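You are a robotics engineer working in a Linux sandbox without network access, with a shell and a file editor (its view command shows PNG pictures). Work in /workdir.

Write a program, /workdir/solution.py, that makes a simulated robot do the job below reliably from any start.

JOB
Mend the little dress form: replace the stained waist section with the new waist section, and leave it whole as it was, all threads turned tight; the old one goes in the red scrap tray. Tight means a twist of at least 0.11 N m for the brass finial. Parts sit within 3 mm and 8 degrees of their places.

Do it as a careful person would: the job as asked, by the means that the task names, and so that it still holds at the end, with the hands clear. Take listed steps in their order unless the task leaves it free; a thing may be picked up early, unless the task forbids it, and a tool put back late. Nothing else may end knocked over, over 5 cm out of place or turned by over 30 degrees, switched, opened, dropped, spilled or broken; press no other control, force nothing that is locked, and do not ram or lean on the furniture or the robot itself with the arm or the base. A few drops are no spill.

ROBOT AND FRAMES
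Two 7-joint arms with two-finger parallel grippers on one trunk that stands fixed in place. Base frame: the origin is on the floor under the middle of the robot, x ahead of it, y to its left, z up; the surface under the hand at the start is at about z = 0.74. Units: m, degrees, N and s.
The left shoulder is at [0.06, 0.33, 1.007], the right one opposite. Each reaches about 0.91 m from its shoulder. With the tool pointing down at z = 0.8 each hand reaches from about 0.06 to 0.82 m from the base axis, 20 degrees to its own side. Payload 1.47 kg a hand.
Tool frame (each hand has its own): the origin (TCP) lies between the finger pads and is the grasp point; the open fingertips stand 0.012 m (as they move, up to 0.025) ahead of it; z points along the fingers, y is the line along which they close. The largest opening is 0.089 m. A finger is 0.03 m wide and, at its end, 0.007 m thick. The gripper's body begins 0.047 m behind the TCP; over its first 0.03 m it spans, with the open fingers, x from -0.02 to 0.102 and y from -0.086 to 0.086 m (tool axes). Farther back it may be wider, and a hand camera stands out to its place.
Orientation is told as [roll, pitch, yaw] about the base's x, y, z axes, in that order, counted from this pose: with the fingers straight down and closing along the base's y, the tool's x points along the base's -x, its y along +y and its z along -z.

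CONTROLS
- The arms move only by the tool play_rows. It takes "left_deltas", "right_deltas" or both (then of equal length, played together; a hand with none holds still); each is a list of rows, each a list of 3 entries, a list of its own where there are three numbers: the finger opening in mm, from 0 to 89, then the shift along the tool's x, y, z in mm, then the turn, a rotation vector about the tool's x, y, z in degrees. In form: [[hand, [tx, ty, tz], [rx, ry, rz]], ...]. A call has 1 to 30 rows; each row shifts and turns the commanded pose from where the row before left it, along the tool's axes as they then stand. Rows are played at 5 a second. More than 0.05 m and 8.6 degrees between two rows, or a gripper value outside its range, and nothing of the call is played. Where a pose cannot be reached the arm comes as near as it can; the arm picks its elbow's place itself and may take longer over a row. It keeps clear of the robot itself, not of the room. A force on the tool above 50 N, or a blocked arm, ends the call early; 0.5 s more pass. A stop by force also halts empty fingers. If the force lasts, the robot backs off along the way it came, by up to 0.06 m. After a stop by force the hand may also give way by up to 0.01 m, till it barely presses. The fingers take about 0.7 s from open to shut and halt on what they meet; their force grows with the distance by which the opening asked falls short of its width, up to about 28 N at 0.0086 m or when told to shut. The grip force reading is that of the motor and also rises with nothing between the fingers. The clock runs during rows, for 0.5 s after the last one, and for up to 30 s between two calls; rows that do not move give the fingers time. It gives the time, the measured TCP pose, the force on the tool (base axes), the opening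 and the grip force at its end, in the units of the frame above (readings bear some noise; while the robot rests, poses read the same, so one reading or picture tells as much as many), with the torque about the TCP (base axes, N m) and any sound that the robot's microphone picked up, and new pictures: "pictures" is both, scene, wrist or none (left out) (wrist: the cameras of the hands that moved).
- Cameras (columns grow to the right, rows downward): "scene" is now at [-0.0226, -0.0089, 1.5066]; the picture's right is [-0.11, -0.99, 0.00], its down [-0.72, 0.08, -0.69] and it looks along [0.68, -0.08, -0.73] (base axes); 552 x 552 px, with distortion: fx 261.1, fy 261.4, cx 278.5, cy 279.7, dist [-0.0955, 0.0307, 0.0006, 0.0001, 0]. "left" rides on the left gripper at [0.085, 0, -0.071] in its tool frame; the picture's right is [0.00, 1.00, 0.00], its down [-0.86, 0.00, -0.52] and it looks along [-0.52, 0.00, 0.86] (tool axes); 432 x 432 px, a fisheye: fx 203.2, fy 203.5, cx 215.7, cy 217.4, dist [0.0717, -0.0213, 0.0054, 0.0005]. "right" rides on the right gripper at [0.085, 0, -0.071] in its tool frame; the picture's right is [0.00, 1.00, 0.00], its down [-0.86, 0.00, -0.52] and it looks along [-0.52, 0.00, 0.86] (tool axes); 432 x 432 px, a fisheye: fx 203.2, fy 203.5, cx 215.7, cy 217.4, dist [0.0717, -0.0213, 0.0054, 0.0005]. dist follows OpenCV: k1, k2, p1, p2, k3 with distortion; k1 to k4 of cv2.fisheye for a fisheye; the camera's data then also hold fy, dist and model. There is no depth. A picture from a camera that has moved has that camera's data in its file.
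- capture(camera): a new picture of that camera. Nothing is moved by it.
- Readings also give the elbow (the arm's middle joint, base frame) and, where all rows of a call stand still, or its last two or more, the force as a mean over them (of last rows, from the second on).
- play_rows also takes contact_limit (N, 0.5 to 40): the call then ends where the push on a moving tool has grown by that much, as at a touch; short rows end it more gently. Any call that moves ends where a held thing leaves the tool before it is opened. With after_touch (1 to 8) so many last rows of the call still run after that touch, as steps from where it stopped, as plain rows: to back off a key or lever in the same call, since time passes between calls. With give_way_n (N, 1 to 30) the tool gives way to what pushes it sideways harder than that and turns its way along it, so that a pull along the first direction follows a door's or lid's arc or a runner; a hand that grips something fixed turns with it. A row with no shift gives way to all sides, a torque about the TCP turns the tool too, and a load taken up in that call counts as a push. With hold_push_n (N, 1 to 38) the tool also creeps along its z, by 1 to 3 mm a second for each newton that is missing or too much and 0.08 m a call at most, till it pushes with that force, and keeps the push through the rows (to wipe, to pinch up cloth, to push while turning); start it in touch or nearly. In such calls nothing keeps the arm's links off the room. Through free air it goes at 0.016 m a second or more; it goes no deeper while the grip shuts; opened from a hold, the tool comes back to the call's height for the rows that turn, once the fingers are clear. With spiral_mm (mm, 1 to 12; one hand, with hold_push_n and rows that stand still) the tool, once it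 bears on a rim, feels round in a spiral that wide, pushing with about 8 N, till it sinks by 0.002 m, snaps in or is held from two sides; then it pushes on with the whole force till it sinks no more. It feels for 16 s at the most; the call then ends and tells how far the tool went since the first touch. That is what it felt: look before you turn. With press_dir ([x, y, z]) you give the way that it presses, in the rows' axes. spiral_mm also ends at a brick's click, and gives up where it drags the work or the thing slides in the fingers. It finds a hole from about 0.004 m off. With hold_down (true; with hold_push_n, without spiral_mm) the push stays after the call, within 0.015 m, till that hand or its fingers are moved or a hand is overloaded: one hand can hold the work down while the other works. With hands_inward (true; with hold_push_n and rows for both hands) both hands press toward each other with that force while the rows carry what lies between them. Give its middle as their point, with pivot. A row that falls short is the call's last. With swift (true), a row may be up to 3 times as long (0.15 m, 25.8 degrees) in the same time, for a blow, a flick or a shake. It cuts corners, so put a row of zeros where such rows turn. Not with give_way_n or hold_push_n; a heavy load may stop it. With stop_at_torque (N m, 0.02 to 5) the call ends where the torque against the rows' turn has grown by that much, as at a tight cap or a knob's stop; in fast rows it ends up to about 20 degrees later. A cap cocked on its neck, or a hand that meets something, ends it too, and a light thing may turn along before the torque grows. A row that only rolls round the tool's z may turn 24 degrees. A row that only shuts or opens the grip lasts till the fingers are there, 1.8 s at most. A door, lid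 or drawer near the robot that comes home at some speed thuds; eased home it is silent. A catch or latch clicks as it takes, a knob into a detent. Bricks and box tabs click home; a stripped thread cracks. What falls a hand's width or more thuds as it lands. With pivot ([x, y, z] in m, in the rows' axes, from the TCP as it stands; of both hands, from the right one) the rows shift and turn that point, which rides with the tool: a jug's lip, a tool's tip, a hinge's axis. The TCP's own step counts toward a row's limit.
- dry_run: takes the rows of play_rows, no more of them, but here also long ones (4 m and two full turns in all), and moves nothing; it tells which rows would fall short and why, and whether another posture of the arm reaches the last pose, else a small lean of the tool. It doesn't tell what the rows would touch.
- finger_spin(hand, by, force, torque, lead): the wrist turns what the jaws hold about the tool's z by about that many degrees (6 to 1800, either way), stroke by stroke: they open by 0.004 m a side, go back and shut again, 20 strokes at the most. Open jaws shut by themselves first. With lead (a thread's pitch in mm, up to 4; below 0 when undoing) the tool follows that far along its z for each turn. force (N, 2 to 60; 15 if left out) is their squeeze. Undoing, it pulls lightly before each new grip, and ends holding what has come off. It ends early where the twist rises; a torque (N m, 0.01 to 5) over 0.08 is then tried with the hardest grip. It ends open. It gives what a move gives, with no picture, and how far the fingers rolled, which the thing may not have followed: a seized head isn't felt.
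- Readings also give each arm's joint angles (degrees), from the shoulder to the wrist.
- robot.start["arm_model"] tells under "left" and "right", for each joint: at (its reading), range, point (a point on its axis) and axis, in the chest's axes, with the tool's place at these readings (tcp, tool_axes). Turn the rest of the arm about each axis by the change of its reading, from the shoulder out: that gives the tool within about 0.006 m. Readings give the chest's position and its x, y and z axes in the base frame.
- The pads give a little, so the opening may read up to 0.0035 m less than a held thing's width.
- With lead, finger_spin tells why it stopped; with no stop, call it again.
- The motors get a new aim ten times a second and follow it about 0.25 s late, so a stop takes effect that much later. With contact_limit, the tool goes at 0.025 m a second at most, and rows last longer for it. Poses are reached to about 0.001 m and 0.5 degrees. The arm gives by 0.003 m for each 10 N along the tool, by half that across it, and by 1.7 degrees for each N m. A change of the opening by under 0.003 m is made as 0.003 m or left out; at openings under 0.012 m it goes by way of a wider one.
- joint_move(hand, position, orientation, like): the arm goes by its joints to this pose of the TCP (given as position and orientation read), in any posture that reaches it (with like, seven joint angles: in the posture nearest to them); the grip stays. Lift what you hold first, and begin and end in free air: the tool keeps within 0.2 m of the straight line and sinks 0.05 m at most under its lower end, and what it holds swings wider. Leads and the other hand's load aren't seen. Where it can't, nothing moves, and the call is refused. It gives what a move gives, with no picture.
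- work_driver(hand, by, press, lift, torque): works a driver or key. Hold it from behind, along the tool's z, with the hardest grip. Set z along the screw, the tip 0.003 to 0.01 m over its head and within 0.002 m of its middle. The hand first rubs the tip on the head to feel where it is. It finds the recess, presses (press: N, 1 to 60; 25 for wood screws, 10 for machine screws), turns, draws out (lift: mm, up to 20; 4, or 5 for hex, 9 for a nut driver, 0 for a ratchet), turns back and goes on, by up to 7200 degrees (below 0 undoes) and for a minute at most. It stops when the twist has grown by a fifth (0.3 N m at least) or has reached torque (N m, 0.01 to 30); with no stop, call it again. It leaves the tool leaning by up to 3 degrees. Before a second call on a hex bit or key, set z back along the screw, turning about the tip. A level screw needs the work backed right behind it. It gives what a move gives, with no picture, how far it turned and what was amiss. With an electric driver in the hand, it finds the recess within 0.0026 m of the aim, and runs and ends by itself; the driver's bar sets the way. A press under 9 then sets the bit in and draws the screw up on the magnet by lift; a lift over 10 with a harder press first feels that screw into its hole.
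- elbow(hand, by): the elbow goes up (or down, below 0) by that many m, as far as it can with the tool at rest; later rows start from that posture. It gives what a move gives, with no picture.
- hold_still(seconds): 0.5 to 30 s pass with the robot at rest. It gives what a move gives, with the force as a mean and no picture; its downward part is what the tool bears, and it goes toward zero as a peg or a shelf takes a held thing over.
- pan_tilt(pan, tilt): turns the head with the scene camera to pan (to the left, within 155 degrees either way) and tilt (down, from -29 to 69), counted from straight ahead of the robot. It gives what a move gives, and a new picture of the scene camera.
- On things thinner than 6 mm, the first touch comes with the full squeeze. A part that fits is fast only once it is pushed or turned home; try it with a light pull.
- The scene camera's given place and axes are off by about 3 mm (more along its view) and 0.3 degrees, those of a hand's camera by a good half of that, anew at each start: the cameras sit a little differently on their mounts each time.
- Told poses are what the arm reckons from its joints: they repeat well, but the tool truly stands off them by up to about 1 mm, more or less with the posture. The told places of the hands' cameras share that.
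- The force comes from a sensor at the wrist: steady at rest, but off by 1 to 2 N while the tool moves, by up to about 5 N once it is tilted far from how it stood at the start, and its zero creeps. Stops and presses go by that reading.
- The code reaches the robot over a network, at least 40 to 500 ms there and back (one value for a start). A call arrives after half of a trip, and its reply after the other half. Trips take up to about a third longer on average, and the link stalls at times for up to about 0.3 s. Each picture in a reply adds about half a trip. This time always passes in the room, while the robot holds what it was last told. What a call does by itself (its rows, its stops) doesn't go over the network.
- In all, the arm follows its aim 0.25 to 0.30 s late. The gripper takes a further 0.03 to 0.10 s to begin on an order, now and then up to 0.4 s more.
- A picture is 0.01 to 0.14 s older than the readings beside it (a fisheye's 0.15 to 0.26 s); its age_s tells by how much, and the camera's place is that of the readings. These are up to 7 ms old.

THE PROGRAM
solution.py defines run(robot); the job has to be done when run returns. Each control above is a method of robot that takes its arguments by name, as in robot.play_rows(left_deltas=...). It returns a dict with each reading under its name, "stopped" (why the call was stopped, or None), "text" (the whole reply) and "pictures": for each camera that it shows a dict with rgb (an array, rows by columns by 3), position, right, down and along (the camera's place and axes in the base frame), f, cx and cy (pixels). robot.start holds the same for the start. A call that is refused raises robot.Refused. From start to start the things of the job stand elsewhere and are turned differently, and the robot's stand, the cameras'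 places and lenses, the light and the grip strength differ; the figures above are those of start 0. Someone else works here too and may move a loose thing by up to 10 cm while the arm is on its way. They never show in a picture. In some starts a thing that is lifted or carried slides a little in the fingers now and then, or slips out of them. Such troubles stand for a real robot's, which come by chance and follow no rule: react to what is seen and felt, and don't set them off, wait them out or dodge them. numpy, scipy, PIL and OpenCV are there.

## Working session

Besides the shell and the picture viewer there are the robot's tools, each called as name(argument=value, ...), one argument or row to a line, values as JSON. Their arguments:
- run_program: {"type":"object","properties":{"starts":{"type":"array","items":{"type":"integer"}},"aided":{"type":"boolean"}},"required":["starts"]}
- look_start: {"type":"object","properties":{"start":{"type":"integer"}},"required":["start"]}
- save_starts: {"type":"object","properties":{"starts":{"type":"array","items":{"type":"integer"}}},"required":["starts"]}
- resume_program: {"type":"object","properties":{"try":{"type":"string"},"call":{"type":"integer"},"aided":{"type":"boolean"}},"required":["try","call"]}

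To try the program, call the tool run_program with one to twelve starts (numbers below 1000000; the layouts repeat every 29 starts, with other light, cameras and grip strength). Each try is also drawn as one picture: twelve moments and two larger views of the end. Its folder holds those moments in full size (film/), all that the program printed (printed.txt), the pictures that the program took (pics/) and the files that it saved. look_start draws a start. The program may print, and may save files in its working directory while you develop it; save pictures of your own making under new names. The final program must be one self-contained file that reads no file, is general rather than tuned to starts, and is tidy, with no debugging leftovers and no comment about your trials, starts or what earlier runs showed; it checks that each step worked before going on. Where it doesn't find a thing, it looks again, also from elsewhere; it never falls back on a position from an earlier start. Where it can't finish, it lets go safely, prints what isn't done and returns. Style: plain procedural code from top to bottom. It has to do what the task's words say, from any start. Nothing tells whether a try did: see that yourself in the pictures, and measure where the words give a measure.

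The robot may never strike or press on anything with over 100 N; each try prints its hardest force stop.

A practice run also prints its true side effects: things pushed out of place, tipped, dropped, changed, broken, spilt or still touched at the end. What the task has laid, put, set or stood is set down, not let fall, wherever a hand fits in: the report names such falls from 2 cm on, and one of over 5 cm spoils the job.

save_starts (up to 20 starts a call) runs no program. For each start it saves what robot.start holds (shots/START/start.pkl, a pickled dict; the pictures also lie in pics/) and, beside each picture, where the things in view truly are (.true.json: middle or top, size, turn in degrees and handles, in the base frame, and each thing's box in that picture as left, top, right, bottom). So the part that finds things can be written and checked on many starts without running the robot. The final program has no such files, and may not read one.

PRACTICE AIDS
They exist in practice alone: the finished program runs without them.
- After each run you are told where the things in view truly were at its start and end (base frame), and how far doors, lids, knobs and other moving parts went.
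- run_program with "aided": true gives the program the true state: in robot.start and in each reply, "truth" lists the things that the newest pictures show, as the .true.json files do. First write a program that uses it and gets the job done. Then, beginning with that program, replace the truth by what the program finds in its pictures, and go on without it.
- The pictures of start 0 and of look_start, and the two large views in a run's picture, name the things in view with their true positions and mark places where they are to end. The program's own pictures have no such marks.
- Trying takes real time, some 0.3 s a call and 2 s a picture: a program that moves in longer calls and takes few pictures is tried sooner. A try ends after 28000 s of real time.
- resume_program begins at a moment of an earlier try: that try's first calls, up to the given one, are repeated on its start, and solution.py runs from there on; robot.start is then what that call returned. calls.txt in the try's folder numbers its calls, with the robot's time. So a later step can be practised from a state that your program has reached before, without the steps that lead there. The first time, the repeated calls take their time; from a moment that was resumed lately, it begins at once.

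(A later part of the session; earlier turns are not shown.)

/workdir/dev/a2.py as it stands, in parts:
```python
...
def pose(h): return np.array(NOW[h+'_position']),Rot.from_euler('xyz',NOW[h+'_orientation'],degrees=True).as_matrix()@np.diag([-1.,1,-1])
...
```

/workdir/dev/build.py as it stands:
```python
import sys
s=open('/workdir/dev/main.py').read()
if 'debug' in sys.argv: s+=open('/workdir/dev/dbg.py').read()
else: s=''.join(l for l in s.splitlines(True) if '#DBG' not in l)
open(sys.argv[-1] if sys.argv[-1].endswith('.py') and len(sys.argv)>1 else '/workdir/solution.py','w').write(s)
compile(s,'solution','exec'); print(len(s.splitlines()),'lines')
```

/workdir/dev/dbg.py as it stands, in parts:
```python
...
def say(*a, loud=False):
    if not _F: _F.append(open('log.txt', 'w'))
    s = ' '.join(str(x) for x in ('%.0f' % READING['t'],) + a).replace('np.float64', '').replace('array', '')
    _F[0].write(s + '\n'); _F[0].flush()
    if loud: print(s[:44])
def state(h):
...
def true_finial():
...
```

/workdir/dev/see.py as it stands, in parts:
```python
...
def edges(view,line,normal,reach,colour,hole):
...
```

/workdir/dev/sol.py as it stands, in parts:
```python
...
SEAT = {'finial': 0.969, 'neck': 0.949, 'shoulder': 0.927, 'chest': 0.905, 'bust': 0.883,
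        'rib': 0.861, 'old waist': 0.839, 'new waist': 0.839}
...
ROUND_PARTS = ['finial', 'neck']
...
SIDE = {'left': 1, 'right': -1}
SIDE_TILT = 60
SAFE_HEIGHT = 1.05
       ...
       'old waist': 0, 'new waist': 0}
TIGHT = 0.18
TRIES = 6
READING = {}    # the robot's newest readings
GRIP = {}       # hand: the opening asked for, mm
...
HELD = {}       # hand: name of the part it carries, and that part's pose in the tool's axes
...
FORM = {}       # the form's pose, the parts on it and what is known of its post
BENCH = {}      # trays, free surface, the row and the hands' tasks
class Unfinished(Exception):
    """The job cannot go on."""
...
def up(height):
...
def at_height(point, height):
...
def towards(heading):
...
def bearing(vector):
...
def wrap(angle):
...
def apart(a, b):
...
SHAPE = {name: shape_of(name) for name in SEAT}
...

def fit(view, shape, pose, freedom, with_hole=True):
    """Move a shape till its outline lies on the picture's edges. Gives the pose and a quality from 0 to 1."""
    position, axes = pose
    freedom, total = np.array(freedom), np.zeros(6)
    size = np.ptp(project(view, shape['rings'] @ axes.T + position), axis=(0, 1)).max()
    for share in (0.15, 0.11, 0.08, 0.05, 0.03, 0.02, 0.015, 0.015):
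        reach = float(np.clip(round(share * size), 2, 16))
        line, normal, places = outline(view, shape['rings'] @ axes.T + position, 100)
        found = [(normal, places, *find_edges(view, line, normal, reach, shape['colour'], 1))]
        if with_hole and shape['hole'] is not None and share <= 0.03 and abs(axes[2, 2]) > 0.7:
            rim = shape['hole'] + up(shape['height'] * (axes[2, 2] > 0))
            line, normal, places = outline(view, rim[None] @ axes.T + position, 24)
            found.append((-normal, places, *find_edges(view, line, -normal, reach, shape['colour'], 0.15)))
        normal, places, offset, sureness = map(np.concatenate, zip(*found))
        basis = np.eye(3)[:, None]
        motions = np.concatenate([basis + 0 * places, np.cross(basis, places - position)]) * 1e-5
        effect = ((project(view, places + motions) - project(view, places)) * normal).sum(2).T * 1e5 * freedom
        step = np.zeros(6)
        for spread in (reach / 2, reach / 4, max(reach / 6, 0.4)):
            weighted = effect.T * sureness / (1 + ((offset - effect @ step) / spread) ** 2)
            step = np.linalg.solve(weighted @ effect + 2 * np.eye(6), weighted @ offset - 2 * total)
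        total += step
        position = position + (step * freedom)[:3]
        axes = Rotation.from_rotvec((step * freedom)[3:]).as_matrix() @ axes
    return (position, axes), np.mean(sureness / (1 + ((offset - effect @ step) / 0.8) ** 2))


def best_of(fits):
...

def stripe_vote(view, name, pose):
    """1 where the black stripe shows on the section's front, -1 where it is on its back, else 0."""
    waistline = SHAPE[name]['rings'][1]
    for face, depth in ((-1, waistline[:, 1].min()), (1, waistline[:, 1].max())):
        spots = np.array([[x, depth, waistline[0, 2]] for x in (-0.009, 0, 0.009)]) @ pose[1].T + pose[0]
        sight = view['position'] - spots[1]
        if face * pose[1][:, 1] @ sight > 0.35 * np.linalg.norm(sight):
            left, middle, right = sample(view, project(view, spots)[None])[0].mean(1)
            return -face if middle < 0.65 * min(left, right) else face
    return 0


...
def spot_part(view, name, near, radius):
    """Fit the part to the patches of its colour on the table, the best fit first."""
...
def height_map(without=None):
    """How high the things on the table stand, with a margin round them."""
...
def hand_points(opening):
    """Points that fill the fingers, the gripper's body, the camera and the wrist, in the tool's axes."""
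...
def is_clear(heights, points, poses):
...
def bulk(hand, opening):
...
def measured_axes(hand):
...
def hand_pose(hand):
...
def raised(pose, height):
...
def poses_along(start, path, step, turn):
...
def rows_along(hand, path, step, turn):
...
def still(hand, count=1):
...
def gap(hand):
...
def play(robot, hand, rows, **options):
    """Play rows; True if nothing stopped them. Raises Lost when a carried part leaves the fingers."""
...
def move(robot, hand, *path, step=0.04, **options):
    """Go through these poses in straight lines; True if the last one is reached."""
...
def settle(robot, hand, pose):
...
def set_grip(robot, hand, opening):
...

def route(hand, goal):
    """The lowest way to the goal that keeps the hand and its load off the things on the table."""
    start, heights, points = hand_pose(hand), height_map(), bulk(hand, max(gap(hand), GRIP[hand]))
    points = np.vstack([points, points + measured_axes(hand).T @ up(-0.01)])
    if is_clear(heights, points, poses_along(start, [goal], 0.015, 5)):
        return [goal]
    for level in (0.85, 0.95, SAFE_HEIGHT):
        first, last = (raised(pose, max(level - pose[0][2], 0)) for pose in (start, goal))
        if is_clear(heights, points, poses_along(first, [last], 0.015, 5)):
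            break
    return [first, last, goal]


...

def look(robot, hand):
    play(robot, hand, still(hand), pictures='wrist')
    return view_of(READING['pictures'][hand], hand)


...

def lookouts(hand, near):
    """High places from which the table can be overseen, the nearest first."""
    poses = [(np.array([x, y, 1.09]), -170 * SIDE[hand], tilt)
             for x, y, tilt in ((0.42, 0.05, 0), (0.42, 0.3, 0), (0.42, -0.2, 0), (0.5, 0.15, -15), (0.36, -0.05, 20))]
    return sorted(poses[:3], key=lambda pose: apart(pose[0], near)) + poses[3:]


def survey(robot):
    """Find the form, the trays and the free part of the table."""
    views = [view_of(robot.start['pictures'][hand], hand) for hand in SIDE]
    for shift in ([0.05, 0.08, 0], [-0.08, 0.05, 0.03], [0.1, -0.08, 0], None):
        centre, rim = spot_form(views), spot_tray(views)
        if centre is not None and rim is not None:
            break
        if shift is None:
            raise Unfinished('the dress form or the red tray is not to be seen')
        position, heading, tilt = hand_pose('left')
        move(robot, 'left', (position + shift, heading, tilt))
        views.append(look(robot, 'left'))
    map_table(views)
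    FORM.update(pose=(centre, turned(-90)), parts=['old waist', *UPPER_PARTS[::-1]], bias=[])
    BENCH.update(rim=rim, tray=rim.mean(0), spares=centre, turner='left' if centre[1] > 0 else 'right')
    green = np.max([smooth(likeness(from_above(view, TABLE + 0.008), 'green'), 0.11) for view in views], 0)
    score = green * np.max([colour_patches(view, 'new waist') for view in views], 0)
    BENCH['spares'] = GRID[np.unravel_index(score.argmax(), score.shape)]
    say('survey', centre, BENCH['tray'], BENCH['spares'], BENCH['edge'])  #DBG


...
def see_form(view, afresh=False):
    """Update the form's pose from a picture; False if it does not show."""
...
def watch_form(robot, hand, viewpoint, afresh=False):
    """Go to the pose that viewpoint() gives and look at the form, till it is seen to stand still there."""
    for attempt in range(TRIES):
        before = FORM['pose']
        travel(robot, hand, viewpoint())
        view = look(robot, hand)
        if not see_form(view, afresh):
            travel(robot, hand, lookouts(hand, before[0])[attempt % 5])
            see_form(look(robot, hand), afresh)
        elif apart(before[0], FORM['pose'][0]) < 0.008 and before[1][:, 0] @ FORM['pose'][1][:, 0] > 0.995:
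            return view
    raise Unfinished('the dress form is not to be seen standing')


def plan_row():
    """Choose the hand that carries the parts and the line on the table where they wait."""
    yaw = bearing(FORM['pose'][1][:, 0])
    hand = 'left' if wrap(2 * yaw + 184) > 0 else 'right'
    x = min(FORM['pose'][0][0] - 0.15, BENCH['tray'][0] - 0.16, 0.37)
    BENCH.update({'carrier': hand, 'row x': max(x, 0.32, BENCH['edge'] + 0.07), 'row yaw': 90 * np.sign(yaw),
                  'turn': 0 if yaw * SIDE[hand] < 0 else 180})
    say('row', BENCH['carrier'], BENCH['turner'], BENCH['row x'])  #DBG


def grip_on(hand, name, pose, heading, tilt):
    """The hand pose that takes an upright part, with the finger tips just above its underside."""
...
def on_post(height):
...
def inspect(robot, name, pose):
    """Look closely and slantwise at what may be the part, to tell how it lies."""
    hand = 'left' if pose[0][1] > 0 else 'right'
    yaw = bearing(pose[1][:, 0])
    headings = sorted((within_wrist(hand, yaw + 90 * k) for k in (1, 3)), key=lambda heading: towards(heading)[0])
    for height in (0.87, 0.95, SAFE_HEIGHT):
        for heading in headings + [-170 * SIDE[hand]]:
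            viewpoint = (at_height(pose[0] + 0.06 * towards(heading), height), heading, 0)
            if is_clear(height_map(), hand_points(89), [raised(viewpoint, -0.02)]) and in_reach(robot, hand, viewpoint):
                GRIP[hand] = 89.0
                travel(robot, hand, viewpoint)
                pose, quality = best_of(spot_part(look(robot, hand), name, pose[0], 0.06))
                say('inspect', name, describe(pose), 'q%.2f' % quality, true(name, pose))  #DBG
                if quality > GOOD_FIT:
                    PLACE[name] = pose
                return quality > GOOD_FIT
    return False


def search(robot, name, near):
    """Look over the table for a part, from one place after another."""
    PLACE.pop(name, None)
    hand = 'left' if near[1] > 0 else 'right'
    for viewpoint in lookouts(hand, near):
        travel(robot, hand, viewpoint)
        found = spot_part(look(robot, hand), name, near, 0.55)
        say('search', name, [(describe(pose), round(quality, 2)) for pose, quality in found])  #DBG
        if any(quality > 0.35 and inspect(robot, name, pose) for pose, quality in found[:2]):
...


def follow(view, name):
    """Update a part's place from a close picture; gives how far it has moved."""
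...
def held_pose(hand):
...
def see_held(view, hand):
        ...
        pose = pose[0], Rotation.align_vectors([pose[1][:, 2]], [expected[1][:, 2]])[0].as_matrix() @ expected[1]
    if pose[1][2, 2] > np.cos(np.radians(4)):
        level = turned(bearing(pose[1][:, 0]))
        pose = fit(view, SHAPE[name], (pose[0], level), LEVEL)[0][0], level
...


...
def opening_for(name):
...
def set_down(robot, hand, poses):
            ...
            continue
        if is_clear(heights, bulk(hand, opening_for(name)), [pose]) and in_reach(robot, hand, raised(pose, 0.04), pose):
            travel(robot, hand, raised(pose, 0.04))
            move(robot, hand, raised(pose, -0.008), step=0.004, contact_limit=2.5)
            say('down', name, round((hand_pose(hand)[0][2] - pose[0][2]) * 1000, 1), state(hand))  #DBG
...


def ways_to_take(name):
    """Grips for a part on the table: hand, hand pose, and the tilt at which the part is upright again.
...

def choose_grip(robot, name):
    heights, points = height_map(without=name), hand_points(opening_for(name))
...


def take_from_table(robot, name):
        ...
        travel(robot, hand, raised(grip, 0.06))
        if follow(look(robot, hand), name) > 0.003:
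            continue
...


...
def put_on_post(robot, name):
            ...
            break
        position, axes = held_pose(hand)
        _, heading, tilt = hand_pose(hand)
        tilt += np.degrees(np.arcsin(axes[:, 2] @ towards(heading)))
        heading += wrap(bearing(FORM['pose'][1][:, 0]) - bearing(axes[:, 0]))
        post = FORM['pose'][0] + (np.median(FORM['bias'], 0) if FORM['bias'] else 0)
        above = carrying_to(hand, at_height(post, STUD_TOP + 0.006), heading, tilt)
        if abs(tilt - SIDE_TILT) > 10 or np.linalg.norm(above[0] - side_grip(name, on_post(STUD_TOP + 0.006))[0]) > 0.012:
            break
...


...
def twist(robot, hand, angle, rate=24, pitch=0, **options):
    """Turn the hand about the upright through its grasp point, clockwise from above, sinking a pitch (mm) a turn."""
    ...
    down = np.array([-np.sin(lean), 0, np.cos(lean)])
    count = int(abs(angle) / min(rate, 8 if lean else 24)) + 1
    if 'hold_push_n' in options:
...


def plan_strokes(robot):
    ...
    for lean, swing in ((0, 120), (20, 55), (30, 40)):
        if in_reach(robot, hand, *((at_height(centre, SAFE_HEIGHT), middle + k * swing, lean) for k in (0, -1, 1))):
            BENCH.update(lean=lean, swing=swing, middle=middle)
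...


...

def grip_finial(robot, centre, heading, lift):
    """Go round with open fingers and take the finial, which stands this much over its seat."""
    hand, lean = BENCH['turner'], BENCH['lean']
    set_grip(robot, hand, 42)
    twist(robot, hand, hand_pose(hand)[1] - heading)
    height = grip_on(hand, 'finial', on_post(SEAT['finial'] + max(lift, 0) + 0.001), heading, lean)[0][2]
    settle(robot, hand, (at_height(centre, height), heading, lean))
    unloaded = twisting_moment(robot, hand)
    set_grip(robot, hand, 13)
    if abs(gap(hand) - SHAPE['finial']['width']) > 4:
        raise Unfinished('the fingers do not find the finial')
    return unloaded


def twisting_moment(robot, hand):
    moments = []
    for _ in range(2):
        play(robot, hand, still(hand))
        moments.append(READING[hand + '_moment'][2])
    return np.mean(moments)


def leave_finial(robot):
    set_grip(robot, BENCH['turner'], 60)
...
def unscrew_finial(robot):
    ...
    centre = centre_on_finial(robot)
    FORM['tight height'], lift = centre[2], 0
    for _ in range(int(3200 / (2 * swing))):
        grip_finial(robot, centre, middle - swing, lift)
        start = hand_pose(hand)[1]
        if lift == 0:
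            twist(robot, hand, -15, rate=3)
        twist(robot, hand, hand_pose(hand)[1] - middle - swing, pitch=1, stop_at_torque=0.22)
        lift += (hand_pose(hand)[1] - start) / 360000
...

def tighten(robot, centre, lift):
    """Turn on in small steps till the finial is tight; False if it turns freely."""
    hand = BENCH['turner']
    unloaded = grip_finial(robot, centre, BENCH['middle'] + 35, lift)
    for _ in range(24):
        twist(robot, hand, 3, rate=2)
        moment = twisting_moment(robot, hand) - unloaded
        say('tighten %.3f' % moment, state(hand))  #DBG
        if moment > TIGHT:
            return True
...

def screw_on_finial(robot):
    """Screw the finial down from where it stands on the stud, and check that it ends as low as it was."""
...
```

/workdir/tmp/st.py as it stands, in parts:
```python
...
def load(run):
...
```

```bash
cd /workdir && cut -c1-220 runs/018_start0/log.txt
```

```text
858 start -0.005 l[0.5859 0.0065 0.9958] 88/-0 F[1.3, 0.3, 0.7] M[-0.07, -0.01, -0.03] g27.9 | [0.586, 0.006, 0.986] 34.0 form [0.586, 0.006] -93.0
867 stroke -0.010 l[0.586  0.0069 0.9951] -112/0 F[0.4, 0.3, 0.4] M[-0.03, 0.02, -0.03] g27.9 | [0.586, 0.006, 0.986] -166.0 form [0.586, 0.006] -93.0
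878 regrip 0.010 l[0.5863 0.0065 0.9962] 4/-0 F[1.9, 0.3, 1.0] M[-0.05, -0.05, -0.01] g27.5 | [0.586, 0.006, 0.986] -166.0 form [0.586, 0.006] -93.0
883 pushed 0.010 l[0.5862 0.0065 0.9962] 4/0 F[-0.7, 3.1, 14.1] M[0.01, 0.02, -0.01] g27.5 | [0.586, 0.006, 0.986] -166.0 form [0.586, 0.006] -93.0
888 t 0.005 l[0.5862 0.0064 0.9959] -2/0 F[-1.0, 3.2, 14.1] M[-0.01, -0.01, -0.02] g27.5 | [0.586, 0.006, 0.986] -172.0 form [0.586, 0.006] -93.0
892 t 0.005 l[0.5864 0.0064 0.9955] -8/0 F[-0.7, 3.6, 13.8] M[0.02, -0.01, -0.02] g27.5 | [0.586, 0.006, 0.986] -178.0 form [0.586, 0.006] -93.0
896 t 0.020 l[0.5863 0.0063 0.9952] -14/0 F[-1.3, 3.8, 13.7] M[0.01, 0.04, 0.0] g27.5 | [0.586, 0.006, 0.986] 175.0 form [0.586, 0.006] -93.0
901 t 0.005 l[0.5863 0.0063 0.9951] -20/0 F[-1.2, 4.0, 13.8] M[-0.02, -0.01, -0.02] g27.5 | [0.586, 0.006, 0.986] 169.0 form [0.586, 0.006] -93.0
905 t 0.020 l[0.5864 0.0062 0.9948] -26/0 F[-0.6, 3.7, 13.9] M[0.03, 0.01, 0.0] g27.5 | [0.586, 0.006, 0.986] 163.0 form [0.586, 0.006] -93.0
910 t 0.035 l[0.5865 0.0062 0.9945] -32/0 F[-0.4, 3.5, 14.2] M[-0.02, -0.04, -0.02] g27.5 | [0.586, 0.006, 0.986] 157.0 form [0.586, 0.006] -93.0
914 t 0.070 l[0.5865 0.0061 0.9944] -38/0 F[-0.5, 3.2, 12.5] M[-0.05, 0.06, 0.03] g27.5 | [0.586, 0.006, 0.986] 151.0 form [0.586, 0.006] -93.0
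918 t 0.095 l[0.5864 0.0061 0.9941] -44/-0 F[-0.2, 3.5, 13.8] M[-0.08, 0.05, 0.08] g27.5 | [0.586, 0.006, 0.986] 145.0 form [0.586, 0.006] -93.0
923 t 0.145 l[0.5864 0.0061 0.9938] -50/0 F[0.3, 2.3, 13.4] M[-0.08, 0.03, 0.11] g27.5 | [0.586, 0.006, 0.986] 140.0 form [0.586, 0.006] -93.0
927 t 0.045 l[0.5864 0.0059 0.993 ] -56/0 F[0.7, 1.8, 13.4] M[-0.06, 0.08, 0.02] g27.5 | [0.586, 0.006, 0.986] 136.0 form [0.586, 0.006] -93.0
932 t 0.055 l[0.5863 0.0058 0.9929] -62/-0 F[0.9, 1.4, 13.8] M[-0.1, 0.05, 0.03] g27.5 | [0.586, 0.006, 0.986] 130.0 form [0.586, 0.006] -93.0
936 t 0.070 l[0.5863 0.0057 0.9929] -68/-0 F[1.2, 1.6, 13.3] M[-0.12, 0.06, 0.05] g27.5 | [0.586, 0.006, 0.986] 124.0 form [0.586, 0.006] -93.0
940 t 0.065 l[0.5862 0.0057 0.9928] -74/-0 F[0.8, 1.7, 13.8] M[-0.13, 0.06, 0.05] g27.5 | [0.586, 0.006, 0.986] 118.0 form [0.586, 0.006] -93.0
945 t 0.075 l[0.5861 0.0058 0.9928] -80/0 F[1.0, 1.1, 13.7] M[-0.03, 0.18, 0.05] g27.5 | [0.586, 0.006, 0.986] 112.0 form [0.586, 0.006] -93.0
949 t 0.080 l[0.5861 0.0057 0.9927] -86/0 F[0.5, 1.9, 13.7] M[-0.01, 0.05, 0.06] g27.5 | [0.586, 0.006, 0.986] 106.0 form [0.586, 0.006] -93.0
953 t 0.105 l[0.586  0.0057 0.9927] -92/0 F[1.7, 1.6, 13.9] M[-0.02, 0.28, 0.08] g27.5 | [0.586, 0.006, 0.986] 100.0 form [0.586, 0.006] -93.0
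958 t 0.100 l[0.5859 0.0056 0.9927] -98/0 F[1.8, 1.4, 15.3] M[-0.07, 0.26, 0.08] g27.5 | [0.586, 0.006, 0.986] 94.0 form [0.586, 0.006] -93.0
962 t 0.015 l[0.5858 0.0058 0.9926] -104/0 F[0.8, 1.4, 13.7] M[-0.03, 0.02, 0.0] g27.5 | [0.586, 0.006, 0.986] 88.0 form [0.586, 0.006] -93.0
972 regrip 0.025 l[0.5861 0.0066 0.9961] -66/-0 F[1.4, 0.6, 0.0] M[-0.13, -0.08, 0.0] g27.5 | [0.586, 0.006, 0.986] 88.0 form [0.586, 0.006] -93.0
976 u -0.065 l[0.5862 0.0063 0.9961] -63/0 F[0.9, 0.1, 0.5] M[-0.17, -0.01, -0.05] g27.5 | [0.586, 0.006, 0.986] 88.0 form [0.586, 0.006] -93.0
980 u -0.025 l[0.5863 0.0063 0.996 ] -60/0 F[0.5, 0.6, 0.7] M[-0.16, 0.06, -0.02] g27.5 | [0.586, 0.006, 0.986] 88.0 form [0.586, 0.006] -93.0
984 u -0.040 l[0.5863 0.0062 0.996 ] -58/-0 F[0.0, 0.8, 0.5] M[-0.07, -0.07, -0.07] g27.5 | [0.586, 0.006, 0.986] 88.0 form [0.586, 0.006] -93.0
988 u -0.005 l[0.5864 0.0067 0.9959] -54/0 F[2.7, 0.7, 0.7] M[-0.07, -0.04, -0.01] g27.5 | [0.586, 0.007, 0.986] 89.0 form [0.586, 0.007] -92.0
992 u -0.125 l[0.586  0.0065 0.9959] -52/0 F[-0.3, 1.1, 0.8] M[0.03, -0.04, -0.13] g27.5 | [0.585, 0.007, 0.986] 90.0 form [0.585, 0.007] -91.0
996 u -0.190 l[0.5861 0.0065 0.9959] -49/0 F[0.3, 0.2, 0.7] M[-0.07, 0.07, -0.21] g27.3 | [0.585, 0.007, 0.986] 90.0 form [0.585, 0.007] -91.0
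1000 u -0.225 l[0.5861 0.0065 0.9959] -46/0 F[0.9, 0.2, 0.3] M[-0.22, 0.07, -0.2] g27.5 | [0.585, 0.007, 0.986] 90.0 form [0.585, 0.007] -91.0
1004 u -0.125 l[0.5862 0.0065 0.9959] -43/0 F[0.9, 0.3, 0.3] M[-0.2, 0.13, -0.13] g27.5 | [0.585, 0.007, 0.986] 91.0 form [0.585, 0.007] -91.0
1008 u -0.205 l[0.5863 0.0065 0.9958] -40/0 F[0.1, 0.5, 0.7] M[0.03, -0.02, -0.29] g27.9 | [0.585, 0.007, 0.986] 91.0 form [0.585, 0.007] -91.0
1012 u -0.110 l[0.5864 0.0065 0.9958] -37/0 F[0.9, 0.6, 0.6] M[-0.29, 0.09, -0.12] g27.9 | [0.585, 0.007, 0.986] 91.0 form [0.585, 0.007] -91.0
1015 u 0.000 l[0.5863 0.0069 0.9958] -33/0 F[2.6, 0.1, 0.7] M[-0.11, -0.02, -0.02] g27.9 | [0.585, 0.007, 0.986] 92.0 form [0.585, 0.007] -90.0
1019 u -0.080 l[0.5864 0.0066 0.9958] -30/0 F[1.8, 2.0, 0.5] M[-0.08, 0.01, -0.1] g27.9 | [0.585, 0.007, 0.986] 92.0 form [0.585, 0.007] -90.0
1023 u -0.085 l[0.5863 0.0069 0.9958] -28/0 F[1.7, 1.7, 0.4] M[-0.12, 0.03, -0.09] g27.5 | [0.584, 0.007, 0.986] 92.0 form [0.585, 0.007] -90.0
1027 u -0.065 l[0.5854 0.007  0.9956] -25/-0 F[-2.2, 1.3, 0.5] M[-0.01, 0.04, -0.08] g27.5 | [0.583, 0.007, 0.986] 94.0 form [0.583, 0.007] -88.0
1027 END
```

```bash
cd /workdir && python3 - <<'E'
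import pickle
L=pickle.load(open('/workdir/runs/018_start0/log.pkl','rb'))['log']
keys=set()
for e in L: keys|=set(l.split(':')[0] for l in e['now']['text'].split('\n'))
print(keys)
print([ (round(e['now']['t']),e['now']['left_moment'][2],e['now']['left_gripper_force']) for e in L if 'hold_push_n' in e['options']])
print(L[-1]['truth']['brass finial'])
E
cat > tmp/x.py <<'E'
def go(robot):
    hand,middle,swing=(BENCH[k] for k in('turner','middle','swing'))
    centre=np.array([0.586,0.0065,0.969]); lift=0
    def rep(tag,un):
        m=READING[hand+'_moment'][2]-un
        look(robot,hand); say(tag,'%.3f %.3f'%(m,READING[hand+'_moment'][2]-un),state(hand),true_finial())
    un=grip_finial(robot,centre,middle+swing,lift)
    twist(robot,hand,200,rate=10,pitch=1,stop_at_torque=0.08); rep('stroke',un)
    for thr in (0.06,0.09,0.12,0.15,0.18,0.21,0.25,0.3):
        un=grip_finial(robot,centre,middle+35,0.001); rep('regrip',un)
        play(robot,hand,still(hand,8),hold_push_n=9)
        twist(robot,hand,50,rate=2,hold_push_n=9,stop_at_torque=thr); rep('t%.2f'%thr,un)
E
python3 dev/res.py tmp/x.py 016_start0:847
```

```text
{'t', 'left_ft_force', 'chest position', 'right_orientation', 'left_moment', "left joints allow a turn about the tool's z of", 'left_position', 'right_gripper_force', 'right_position', 'stops so far', 'left_gripper_force', 'left_joint angles', 'head pan, tilt', 'right_joint angles', 'right_elbow', 'right_finger_gap', 'right_mean force', 'left_orientation', 'left_mean force', 'right_moment', 'chest axes', 'left_elbow', 'right_ft_force', 'left_finger_gap'}
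[(880, 0.0, 28.1), (885, 0.0, 28.1), (889, 0.0, 27.9), (894, 0.01, 28.0), (898, 0.01, 27.6), (902, 0.03, 28.0), (907, 0.06, 28.0), (911, 0.08, 27.6), (916, 0.13, 28.1), (920, 0.18, 27.7), (924, 0.05, 27.4), (929, 0.06, 28.1), (933, 0.09, 27.8), (937, 0.08, 27.6), (942, 0.09, 28.3), (946, 0.1, 27.6), (950, 0.11, 28.2), (955, 0.12, 27.8), (959, 0.12, 27.6)]
{'name': 'brass finial', 'centre': [0.583, 0.007, 0.986], 'size': [0.028, 0.028, 0.034], 'yaw': 94.0, 'tilt': 0, 'foot_top_z': [0.969, 1.003], 'when': 1025.4}
016_start0 t 846.8 call ['455', '846.8', 's', 'play_rows']
```

resume_program(
  try="016_start0",
  call=455,
  aided=true,
)

```text
start 0: the program ran to its end; ended at 982 s after 95 calls; force stops 0; side effects: form finial is still touched; picture: runs/019_start0/film.png
truly, at the start (base frame, m): dress form foot middle [0.585, 0.008, 0.86], turned -95.0 degrees; seat section middle [0.588, 0.008, 0.806], turned -95.0 degrees; hip section middle [0.588, 0.008, 0.828], turned -95.0 degrees; new waist section middle [0.553, 0.171, 0.755], turned -96.0 degrees; rib section middle [0.583, 0.008, 0.872], turned -95.0 degrees; bust section middle [0.581, 0.008, 0.894], turned -95.0 degrees; chest section middle [0.582, 0.008, 0.916], turned -95.0 degrees; shoulder section middle [0.586, 0.008, 0.938], turned -95.0 degrees; neck block middle [0.586, 0.008, 0.959], turned -95.0 degrees; brass finial middle [0.585, 0.008, 0.986], turned -95.0 degrees; stained waist section middle [0.586, 0.008, 0.85], turned -95.0 degrees; red scrap tray top [0.483, -0.154, 0.744], turned -91.0 degrees; red scrap tray middle [0.483, -0.154, 0.752], turned -91.0 degrees; green spares tray middle [0.553, 0.171, 0.746], turned -96.0 degrees
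truly, at the end (base frame, m): dress form foot middle [0.586, 0.006, 0.86], turned -93.0 degrees; seat section middle [0.588, 0.006, 0.806], turned -92.0 degrees; hip section middle [0.588, 0.006, 0.828], turned -92.0 degrees; new waist section middle [0.586, 0.006, 0.85], turned -93.0 degrees; rib section middle [0.583, 0.006, 0.872], turned -93.0 degrees; bust section middle [0.581, 0.007, 0.894], turned -93.0 degrees; chest section middle [0.582, 0.006, 0.916], turned -94.0 degrees; shoulder section middle [0.586, 0.006, 0.938], turned -94.0 degrees; neck block middle [0.586, 0.006, 0.959], turned -95.0 degrees; brass finial middle [0.586, 0.006, 0.986], turned 124.0 degrees; stained waist section middle [0.476, -0.15, 0.755], turned -140.0 degrees; red scrap tray top [0.483, -0.153, 0.744], turned -91.0 degrees; green spares tray middle [0.552, 0.171, 0.746], turned -96.0 degrees; red scrap tray middle [0.483, -0.153, 0.752], turned -91.0 degrees; leaflet middle [0.93, -0.23, 0.873], turned -90.0 degrees
```

```bash
cd /workdir && cut -c1-220 runs/019_start0/log.txt
```

```text
862 stroke -0.010 0.000 l[0.5861 0.0069 0.9951] -111/0 F[0.0, 0.8, 0.4] M[-0.13, -0.04, -0.02] g27.9 | [0.586, 0.006, 0.986] -165.0 form [0.586, 0.006] -93.0
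872 regrip 0.015 0.015 l[0.5863 0.0065 0.9972] 3/0 F[-0.1, 2.3, 2.6] M[-0.07, 0.0, 0.0] g27.5 | [0.586, 0.006, 0.986] -166.0 form [0.586, 0.006] -93.0
880    TEXT stopped in row 21 (left hand): the torque grew by the amount asked; the commanded pose is now the measured one []
881 t0.06 -0.065 -0.045 l[0.5863 0.0062 0.9967] -36/0 F[0.2, 1.1, 0.3] M[-0.1, -0.08, -0.06] g27.5 | [0.586, 0.006, 0.986] 154.0 form [0.586, 0.006] -93.0
888 regrip 0.010 0.000 l[0.5865 0.0067 0.9963] 4/0 F[-0.3, 1.3, 0.3] M[-0.07, -0.03, -0.01] g27.5 | [0.586, 0.006, 0.986] 154.0 form [0.586, 0.006] -93.0
893    TEXT stopped in row 6 (left hand): the torque grew by the amount asked; the commanded pose is now the measured one []
894 t0.09 -0.040 -0.020 l[0.5865 0.0067 0.9961] -5/0 F[0.4, 0.0, 0.9] M[-0.04, 0.0, -0.03] g27.5 | [0.586, 0.006, 0.986] 145.0 form [0.586, 0.006] -93.0
903 regrip 0.005 -0.015 l[0.5862 0.0067 0.997 ] 3/-0 F[-0.3, -0.1, 0.7] M[-0.06, -0.04, -0.03] g27.5 | [0.586, 0.006, 0.986] 146.0 form [0.586, 0.006] -93.0
906    TEXT stopped in row 3 (left hand): the torque grew by the amount asked; the commanded pose is now the measured one []
907 t0.12 -0.075 -0.055 l[0.5862 0.0068 0.9969] 2/-0 F[0.1, -0.2, 0.3] M[-0.08, 0.01, -0.07] g27.5 | [0.586, 0.006, 0.986] 144.0 form [0.586, 0.006] -93.0
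914 regrip 0.000 -0.010 l[0.5862 0.0068 0.997 ] 4/0 F[0.7, 0.3, 0.7] M[-0.12, 0.05, -0.03] g27.3 | [0.586, 0.006, 0.986] 144.0 form [0.586, 0.006] -93.0
917    TEXT stopped in row 3 (left hand): the torque grew by the amount asked; the commanded pose is now the measured one []
918 t0.15 -0.090 -0.050 l[0.5861 0.0068 0.9968] -0/0 F[0.2, 0.4, 0.6] M[0.01, -0.02, -0.07] g27.5 | [0.586, 0.006, 0.986] 141.0 form [0.586, 0.006] -93.0
924 regrip -0.010 -0.020 l[0.5862 0.0069 0.9968] 4/0 F[-0.1, 0.5, 0.3] M[-0.07, 0.0, -0.04] g27.3 | [0.586, 0.006, 0.986] 141.0 form [0.586, 0.006] -93.0
930    TEXT stopped in row 7 (left hand): the torque grew by the amount asked; the commanded pose is now the measured one []
931 t0.18 -0.110 -0.060 l[0.5864 0.0066 0.996 ] -7/0 F[0.5, 0.3, 0.5] M[-0.1, 0.01, -0.08] g27.5 | [0.586, 0.006, 0.986] 135.0 form [0.586, 0.006] -93.0
940 regrip 0.010 0.000 l[0.5855 0.0062 0.9962] 3/0 F[-0.4, 2.8, 0.5] M[-0.04, 0.01, -0.02] g27.5 | [0.586, 0.006, 0.986] 135.0 form [0.586, 0.006] -93.0
947    TEXT stopped in row 8 (left hand): the torque grew by the amount asked; the commanded pose is now the measured one []
948 t0.21 -0.060 -0.020 l[0.5854 0.0066 0.995 ] -10/1 F[-0.7, 2.2, 0.3] M[-0.07, 0.05, -0.04] g27.5 | [0.586, 0.006, 0.986] 133.0 form [0.586, 0.006] -93.0
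956 regrip -0.010 0.000 l[0.587  0.0071 0.9979] 4/0 F[2.3, -0.9, 1.3] M[-0.14, -0.01, -0.02] g27.9 | [0.586, 0.006, 0.986] 133.0 form [0.586, 0.006] -93.0
963    TEXT stopped in row 10 (left hand): the torque grew by the amount asked; the commanded pose is now the measured one []
964 t0.25 -0.140 -0.100 l[0.5864 0.0064 0.996 ] -15/0 F[0.7, 0.2, 0.9] M[-0.03, 0.02, -0.12] g27.5 | [0.586, 0.006, 0.986] 129.0 form [0.586, 0.006] -93.0
973 regrip 0.000 0.010 l[0.5867 0.0065 0.9969] 4/-0 F[-0.3, 2.8, 0.7] M[-0.06, 0.04, 0.0] g27.9 | [0.586, 0.006, 0.986] 129.0 form [0.586, 0.006] -93.0
980    TEXT stopped in row 13 (left hand): the torque grew by the amount asked; the commanded pose is now the measured one []
981 t0.30 -0.100 -0.090 l[0.5867 0.0064 0.9946] -20/0 F[-0.1, 1.7, 0.4] M[-0.1, 0.0, -0.1] g27.5 | [0.586, 0.006, 0.986] 124.0 form [0.586, 0.006] -93.0
981 END
```

```bash
cd /workdir && python3 - <<'E'
import re
p='dev/main.py'; s=open(p).read()
def rep(a,b,n=1):
    global s
    assert s.count(a)==n,(s.count(a),a)
    s=s.replace(a,b)
def between(a,b,new):
    global s
    i=s.index(a); j=s.index(b,i); s=s[:i]+new+s[j:]

# fit: coarse and fine
rep('''def fit(view, shape, pose, freedom, with_hole=True):
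    """Move a shape till its outline lies on the picture's edges. Gives the pose and a quality from 0 to 1."""
    position, axes = pose
''','''def pull_to_edges(view, shape, pose, freedom, with_hole, shares):
    """Move a shape towards the edges that lie within these shares of its size, step by step."""
    position, axes = pose
''')
rep("for share in (0.15, 0.11, 0.08, 0.05, 0.03, 0.02, 0.015, 0.015):","for share in shares:")
rep('''def stripe_vote(''','''def fit(view, shape, pose, freedom, with_hole=True):
    """Move a shape till its outline lies on the picture's edges. Gives the pose and a quality from 0 to 1."""
    shares = (0.15, 0.11, 0.08, 0.05, 0.03, 0.02, 0.015, 0.015)
    return best_of(pull_to_edges(view, shape, pose, freedom, with_hole, shares[first:]) for first in (0, 4))


def stripe_vote(''')

between('def route(hand, goal):','def look(robot, hand):','''def route(hand, start, goal):
    """The lowest way to the goal that keeps the hand and its load off the things on the table."""
    heights, points = height_map(), bulk(hand, max(gap(hand), GRIP[hand]))
    points = np.vstack([points, points + measured_axes(hand).T @ up(-0.01)])
    if is_clear(heights, points, poses_along(start, [goal], 0.015, 5)):
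        return [goal]
    for level in (0.85, 0.95, SAFE_HEIGHT):
        first, last = (raised(pose, max(level - pose[0][2], 0)) for pose in (start, goal))
        if is_clear(heights, points, poses_along(first, [last], 0.015, 5)):
            break
    return [first, last, goal]


def in_reach(robot, hand, *path):
    try:
        return 'every row is in reach' in robot.dry_run(**{hand + '_deltas': rows_along(hand, path, 0.25, 40)})['text']
    except robot.Refused:
        return False


def resting_place(hand):
    return np.array([0.27, 0.45 * SIDE[hand], 1.27]), -130 * SIDE[hand], 0


def rest(robot, hand):
    """Take the hand up and to its own side, out of the other's way."""
    if np.linalg.norm(hand_pose(hand)[0] - resting_place(hand)[0]) > 0.02:
        move(robot, hand, *route(hand, hand_pose(hand), resting_place(hand)))


def travel(robot, hand, goal, *onward):
    """Go to the goal if it and the onward poses are in reach; True once the hand is there.

    An empty hand may go by way of its resting place, which leaves the arm in another posture.
    """
    if any(abs(heading + 40 * SIDE[hand]) > 165 for _, heading, _ in (goal, *onward)):
        return False
    rest(robot, 'left' if hand == 'right' else 'right')
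    for stop in [hand_pose(hand)] * 2 + [resting_place(hand)] * (hand not in HELD):
        way = route(hand, hand_pose(hand), goal)
        if stop[0][2] == resting_place(hand)[0][2]:
            way = route(hand, hand_pose(hand), stop) + route(hand, stop, goal)
        if in_reach(robot, hand, *way, *onward) and move(robot, hand, *way):
            return True
    return False


''')
between("    for stop in [hand_pose(hand)] * 2","def look(robot, hand):",'''    for detour in (False, hand not in HELD):
        way = route(hand, hand_pose(hand), resting_place(hand)) if detour else []
        way += route(hand, way[-1] if detour else hand_pose(hand), goal)
        if in_reach(robot, hand, *way, *onward) and move(robot, hand, *way):
            return True
    return False


''')

between('def lookouts(hand, near):','def survey(robot):','''def hand_for(point):
    return 'left' if point[1] > 0 else 'right'


def overviews(robot, near):
    """Pictures of the table from one high place after another, the nearest first."""
    places = sorted([(0.42, 0.05, 0), (0.42, 0.3, 0), (0.42, -0.2, 0)], key=lambda place: apart(place, near))
    for x, y, tilt in places + [(0.5, 0.15, -15), (0.36, -0.05, 20)]:
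        hand = next(iter(HELD), hand_for((x, y)))
        if travel(robot, hand, (np.array([x, y, 1.09]), -170 * SIDE[hand], tilt)):
            yield look(robot, hand)


''')
rep("turner='left' if centre[1] > 0 else 'right'","turner=hand_for(centre)")
between("    for attempt in range(TRIES):\n        before = FORM['pose']","def plan_row():",'''    elsewhere = overviews(robot, FORM['pose'][0])
    for _ in range(TRIES):
        before = FORM['pose']
        if not travel(robot, hand, viewpoint()):
            raise Unfinished(f'the {hand} hand cannot get to the dress form')
        view = look(robot, hand)
        if not see_form(view, afresh):
            if not any(see_form(other, afresh) for other in elsewhere):
                break
        elif apart(before[0], FORM['pose'][0]) < 0.008 and before[1][:, 0] @ FORM['pose'][1][:, 0] > 0.995:
            return view
    raise Unfinished('the dress form is not to be seen standing')


''')
rep('''    hand = 'left' if pose[0][1] > 0 else 'right'
    yaw''','''    hand = hand_for(pose[0])
    GRIP[hand] = 89.0
    yaw''')
rep('''and in_reach(robot, hand, viewpoint):
                GRIP[hand] = 89.0
                travel(robot, hand, viewpoint)
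''','''and travel(robot, hand, viewpoint):
''')
rep('''    hand = 'left' if near[1] > 0 else 'right'
    for viewpoint in lookouts(hand, near):
        travel(robot, hand, viewpoint)
        found = spot_part(look(robot, hand), name, near, 0.55)
''','''    for view in overviews(robot, near):
        found = spot_part(view, name, near, 0.55)
''')
rep("    if pose[1][2, 2] > np.cos(np.radians(4)):\n","    if pose[1][2, 2] > np.cos(np.radians(13 if name in ROUND_PARTS else 6)):\n")
rep('''and in_reach(robot, hand, raised(pose, 0.04), pose):
            travel(robot, hand, raised(pose, 0.04))
''','''and travel(robot, hand, raised(pose, 0.04), pose):
''')
between('def choose_grip(robot, name):',"        if follow(look(robot, hand), name) > 0.003:",'''def approach(robot, name):
    """Take a hand over the part, for the first grip that is free and in reach."""
    heights, points = height_map(without=name), hand_points(opening_for(name))
    for hand, grip, tilt_after in ways_to_take(name):
        GRIP[hand] = opening_for(name)
        if is_clear(heights, points, [grip]) and travel(robot, hand, raised(grip, 0.06), grip):
            say('take', name, hand, grip, tilt_after)  #DBG
            return hand, grip, tilt_after
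    raise Unfinished(f'the {name} lies where no hand can take it')


def take_from_table(robot, name):
    """Take a part as it lies. Gives the hand, and the tilt at which it has to be set down first, if any."""
    for _ in range(2 * TRIES):
        hand, grip, tilt_after = approach(robot, name)
''')
rep('''        position, axes = held_pose(hand)
        _, heading, tilt = hand_pose(hand)
        tilt += np.degrees(np.arcsin(axes[:, 2] @ towards(heading)))
        heading += wrap(bearing(FORM['pose'][1][:, 0]) - bearing(axes[:, 0]))
''','''        axes = held_pose(hand)[1]
        _, heading, tilt = hand_pose(hand)
        heading += wrap(bearing(FORM['pose'][1][:, 0]) - bearing(axes[:, 0]))
''')
rep("if abs(tilt - SIDE_TILT) > 10 or np.linalg","if axes[2, 2] < 0.999 or np.linalg")
rep('''        if in_reach(robot, hand, *((at_height(centre, SAFE_HEIGHT), middle + k * swing, lean) for k in (0, -1, 1))):''',
    '''        if travel(robot, hand, *((at_height(centre, SAFE_HEIGHT), middle + k * swing, lean) for k in (0, -1, 1))):''')

between('def grip_finial(robot, centre, heading, lift):','def leave_finial(robot):','''def grip_finial(robot, centre, heading, lift):
    """Go round with open fingers and take the finial, which stands this much over its seat."""
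    hand, lean = BENCH['turner'], BENCH['lean']
    set_grip(robot, hand, 42)
    twist(robot, hand, hand_pose(hand)[1] - heading)
    height = grip_on(hand, 'finial', on_post(SEAT['finial'] + max(lift, 0.001) + 0.002), heading, lean)[0][2]
    settle(robot, hand, (at_height(centre, height), heading, lean))
    set_grip(robot, hand, 13)
    if abs(gap(hand) - SHAPE['finial']['width']) > 4:
        raise Unfinished('the fingers do not find the finial')


def wrench(robot, angle, torque):
    """Turn the finial slowly while pressing the form on the table; True if this torque is met on the way."""
    hand = BENCH['turner']
    twist(robot, hand, 0, rate=2, hold_push_n=8)
    twist(robot, hand, angle, rate=2, hold_push_n=8, stop_at_torque=torque)
    say('wrench', angle, torque, state(hand), true_finial())  #DBG
    return 'torque grew' in str(READING['stopped'])


''')
rep("count = int(abs(angle) / min(rate, 8 if lean else 24)) + 1","count = int(abs(angle) / min(rate, 8 if lean else 24)) + 1 if angle else 8")
rep("twist(robot, hand, 0, rate=2, hold_push_n=8)","twist(robot, hand, 0, hold_push_n=8)")
rep('''        start = hand_pose(hand)[1]
        if lift == 0:
            twist(robot, hand, -15, rate=3)
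''','''        start = hand_pose(hand)[1]
''')
rep('''    FORM['tight height'], lift = centre[2], 0
''','''    FORM['tight height'], lift = centre[2], 0
    grip_finial(robot, centre, middle - swing, lift)
    if wrench(robot, -30, 0.3):
        raise Unfinished('the finial is stuck fast')
''')
between('def tighten(robot, centre, lift):','def screw_on_finial(robot):','''def tighten(robot, centre, lift):
    """Turn the finial home; True if, gripped anew, it resists within a few degrees."""
    for angle, torque in ((50, 0.2), (10, TIGHT)):
        grip_finial(robot, centre, BENCH['middle'] + 25, lift)
        resists = wrench(robot, angle, torque)
    return resists


''')
rep("TIGHT = 0.18","TIGHT = 0.15")
open(p,'w').write(s)
E
python3 dev/build.py debug dev/sol.py && python3 dev/build.py debug && grep -n "travel(" dev/main.py | cut -c1-150; python3 - <<'E'
import pickle,glob,re
for f in sorted(glob.glob('/workdir/runs/01[346]*/log.pkl')):
    try:
        D=pickle.load(open(f,'rb')); L=D['log'] if isinstance(D,dict) else D
        k='now' if 'now' in L[0] else [k for k in L[0] if isinstance(L[0][k],dict) and 'left_gripper_force' in L[0][k]][0]
        print(f.split('/')[-2],max(max(e[k]['left_gripper_force'],e[k]['right_gripper_force']) for e in L),end='; ')
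    except Exception as ex: print(f,repr(ex)[:60])
E
```

```text
1269 lines
1269 lines
527:def travel(robot, hand, goal, *onward):
559:        if travel(robot, hand, (np.array([x, y, 1.09]), -170 * SIDE[hand], tilt)):
607:        if not travel(robot, hand, viewpoint()):
691:            if is_clear(height_map(), hand_points(89), [raised(viewpoint, -0.02)]) and travel(robot, hand, viewpoint):
821:        if is_clear(heights, bulk(hand, opening_for(name)), [pose]) and travel(robot, hand, raised(pose, 0.04), pose):
868:        if is_clear(heights, points, [grip]) and travel(robot, hand, raised(grip, 0.06), grip):
919:    travel(robot, hand, beside_post())
1067:        if travel(robot, hand, *((at_height(centre, SAFE_HEIGHT), middle + k * swing, lean) for k in (0, -1, 1))):
013_start1 25.2; 014_start10 26.7; 014_start11 28.7; 014_start12 28.6; 014_start13 23.7; 014_start14 28.5; 014_start15 26.8; 014_start4 28.5; 014_start5 28.7; 014_start6 28.6; 014_start7 28.7; 014_start8 28.4; 014_start9 28.7; 016_start0 28.8; 016_start1 26.1; 016_start11 28.6; 
```

```bash
cd /workdir && python3 - <<'E'
p='dev/main.py'; s=open(p).read()
a='''    if wrench(robot, -30, 0.3):
        raise Unfinished('the finial is stuck fast')
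'''
assert a in s
s=s.replace(a,"    wrench(robot, -30, 0.3)\n").replace("((50, 0.2), (10, TIGHT))","((50, 0.2), (16, TIGHT))")
open(p,'w').write(s)
p='dev/dbg.py'; s=open(p).read()
s=s.replace("if loud: print(s[:44])","if loud: print(s[:30])")
open(p,'w').write(s)
E
python3 dev/build.py debug dev/sol.py && python3 dev/build.py debug; df -h /workdir | tail -1; du -sh runs
```

```text
1268 lines
1268 lines
/dev/vda        252G  3.8G   78G   5% /
1.6G	runs
```

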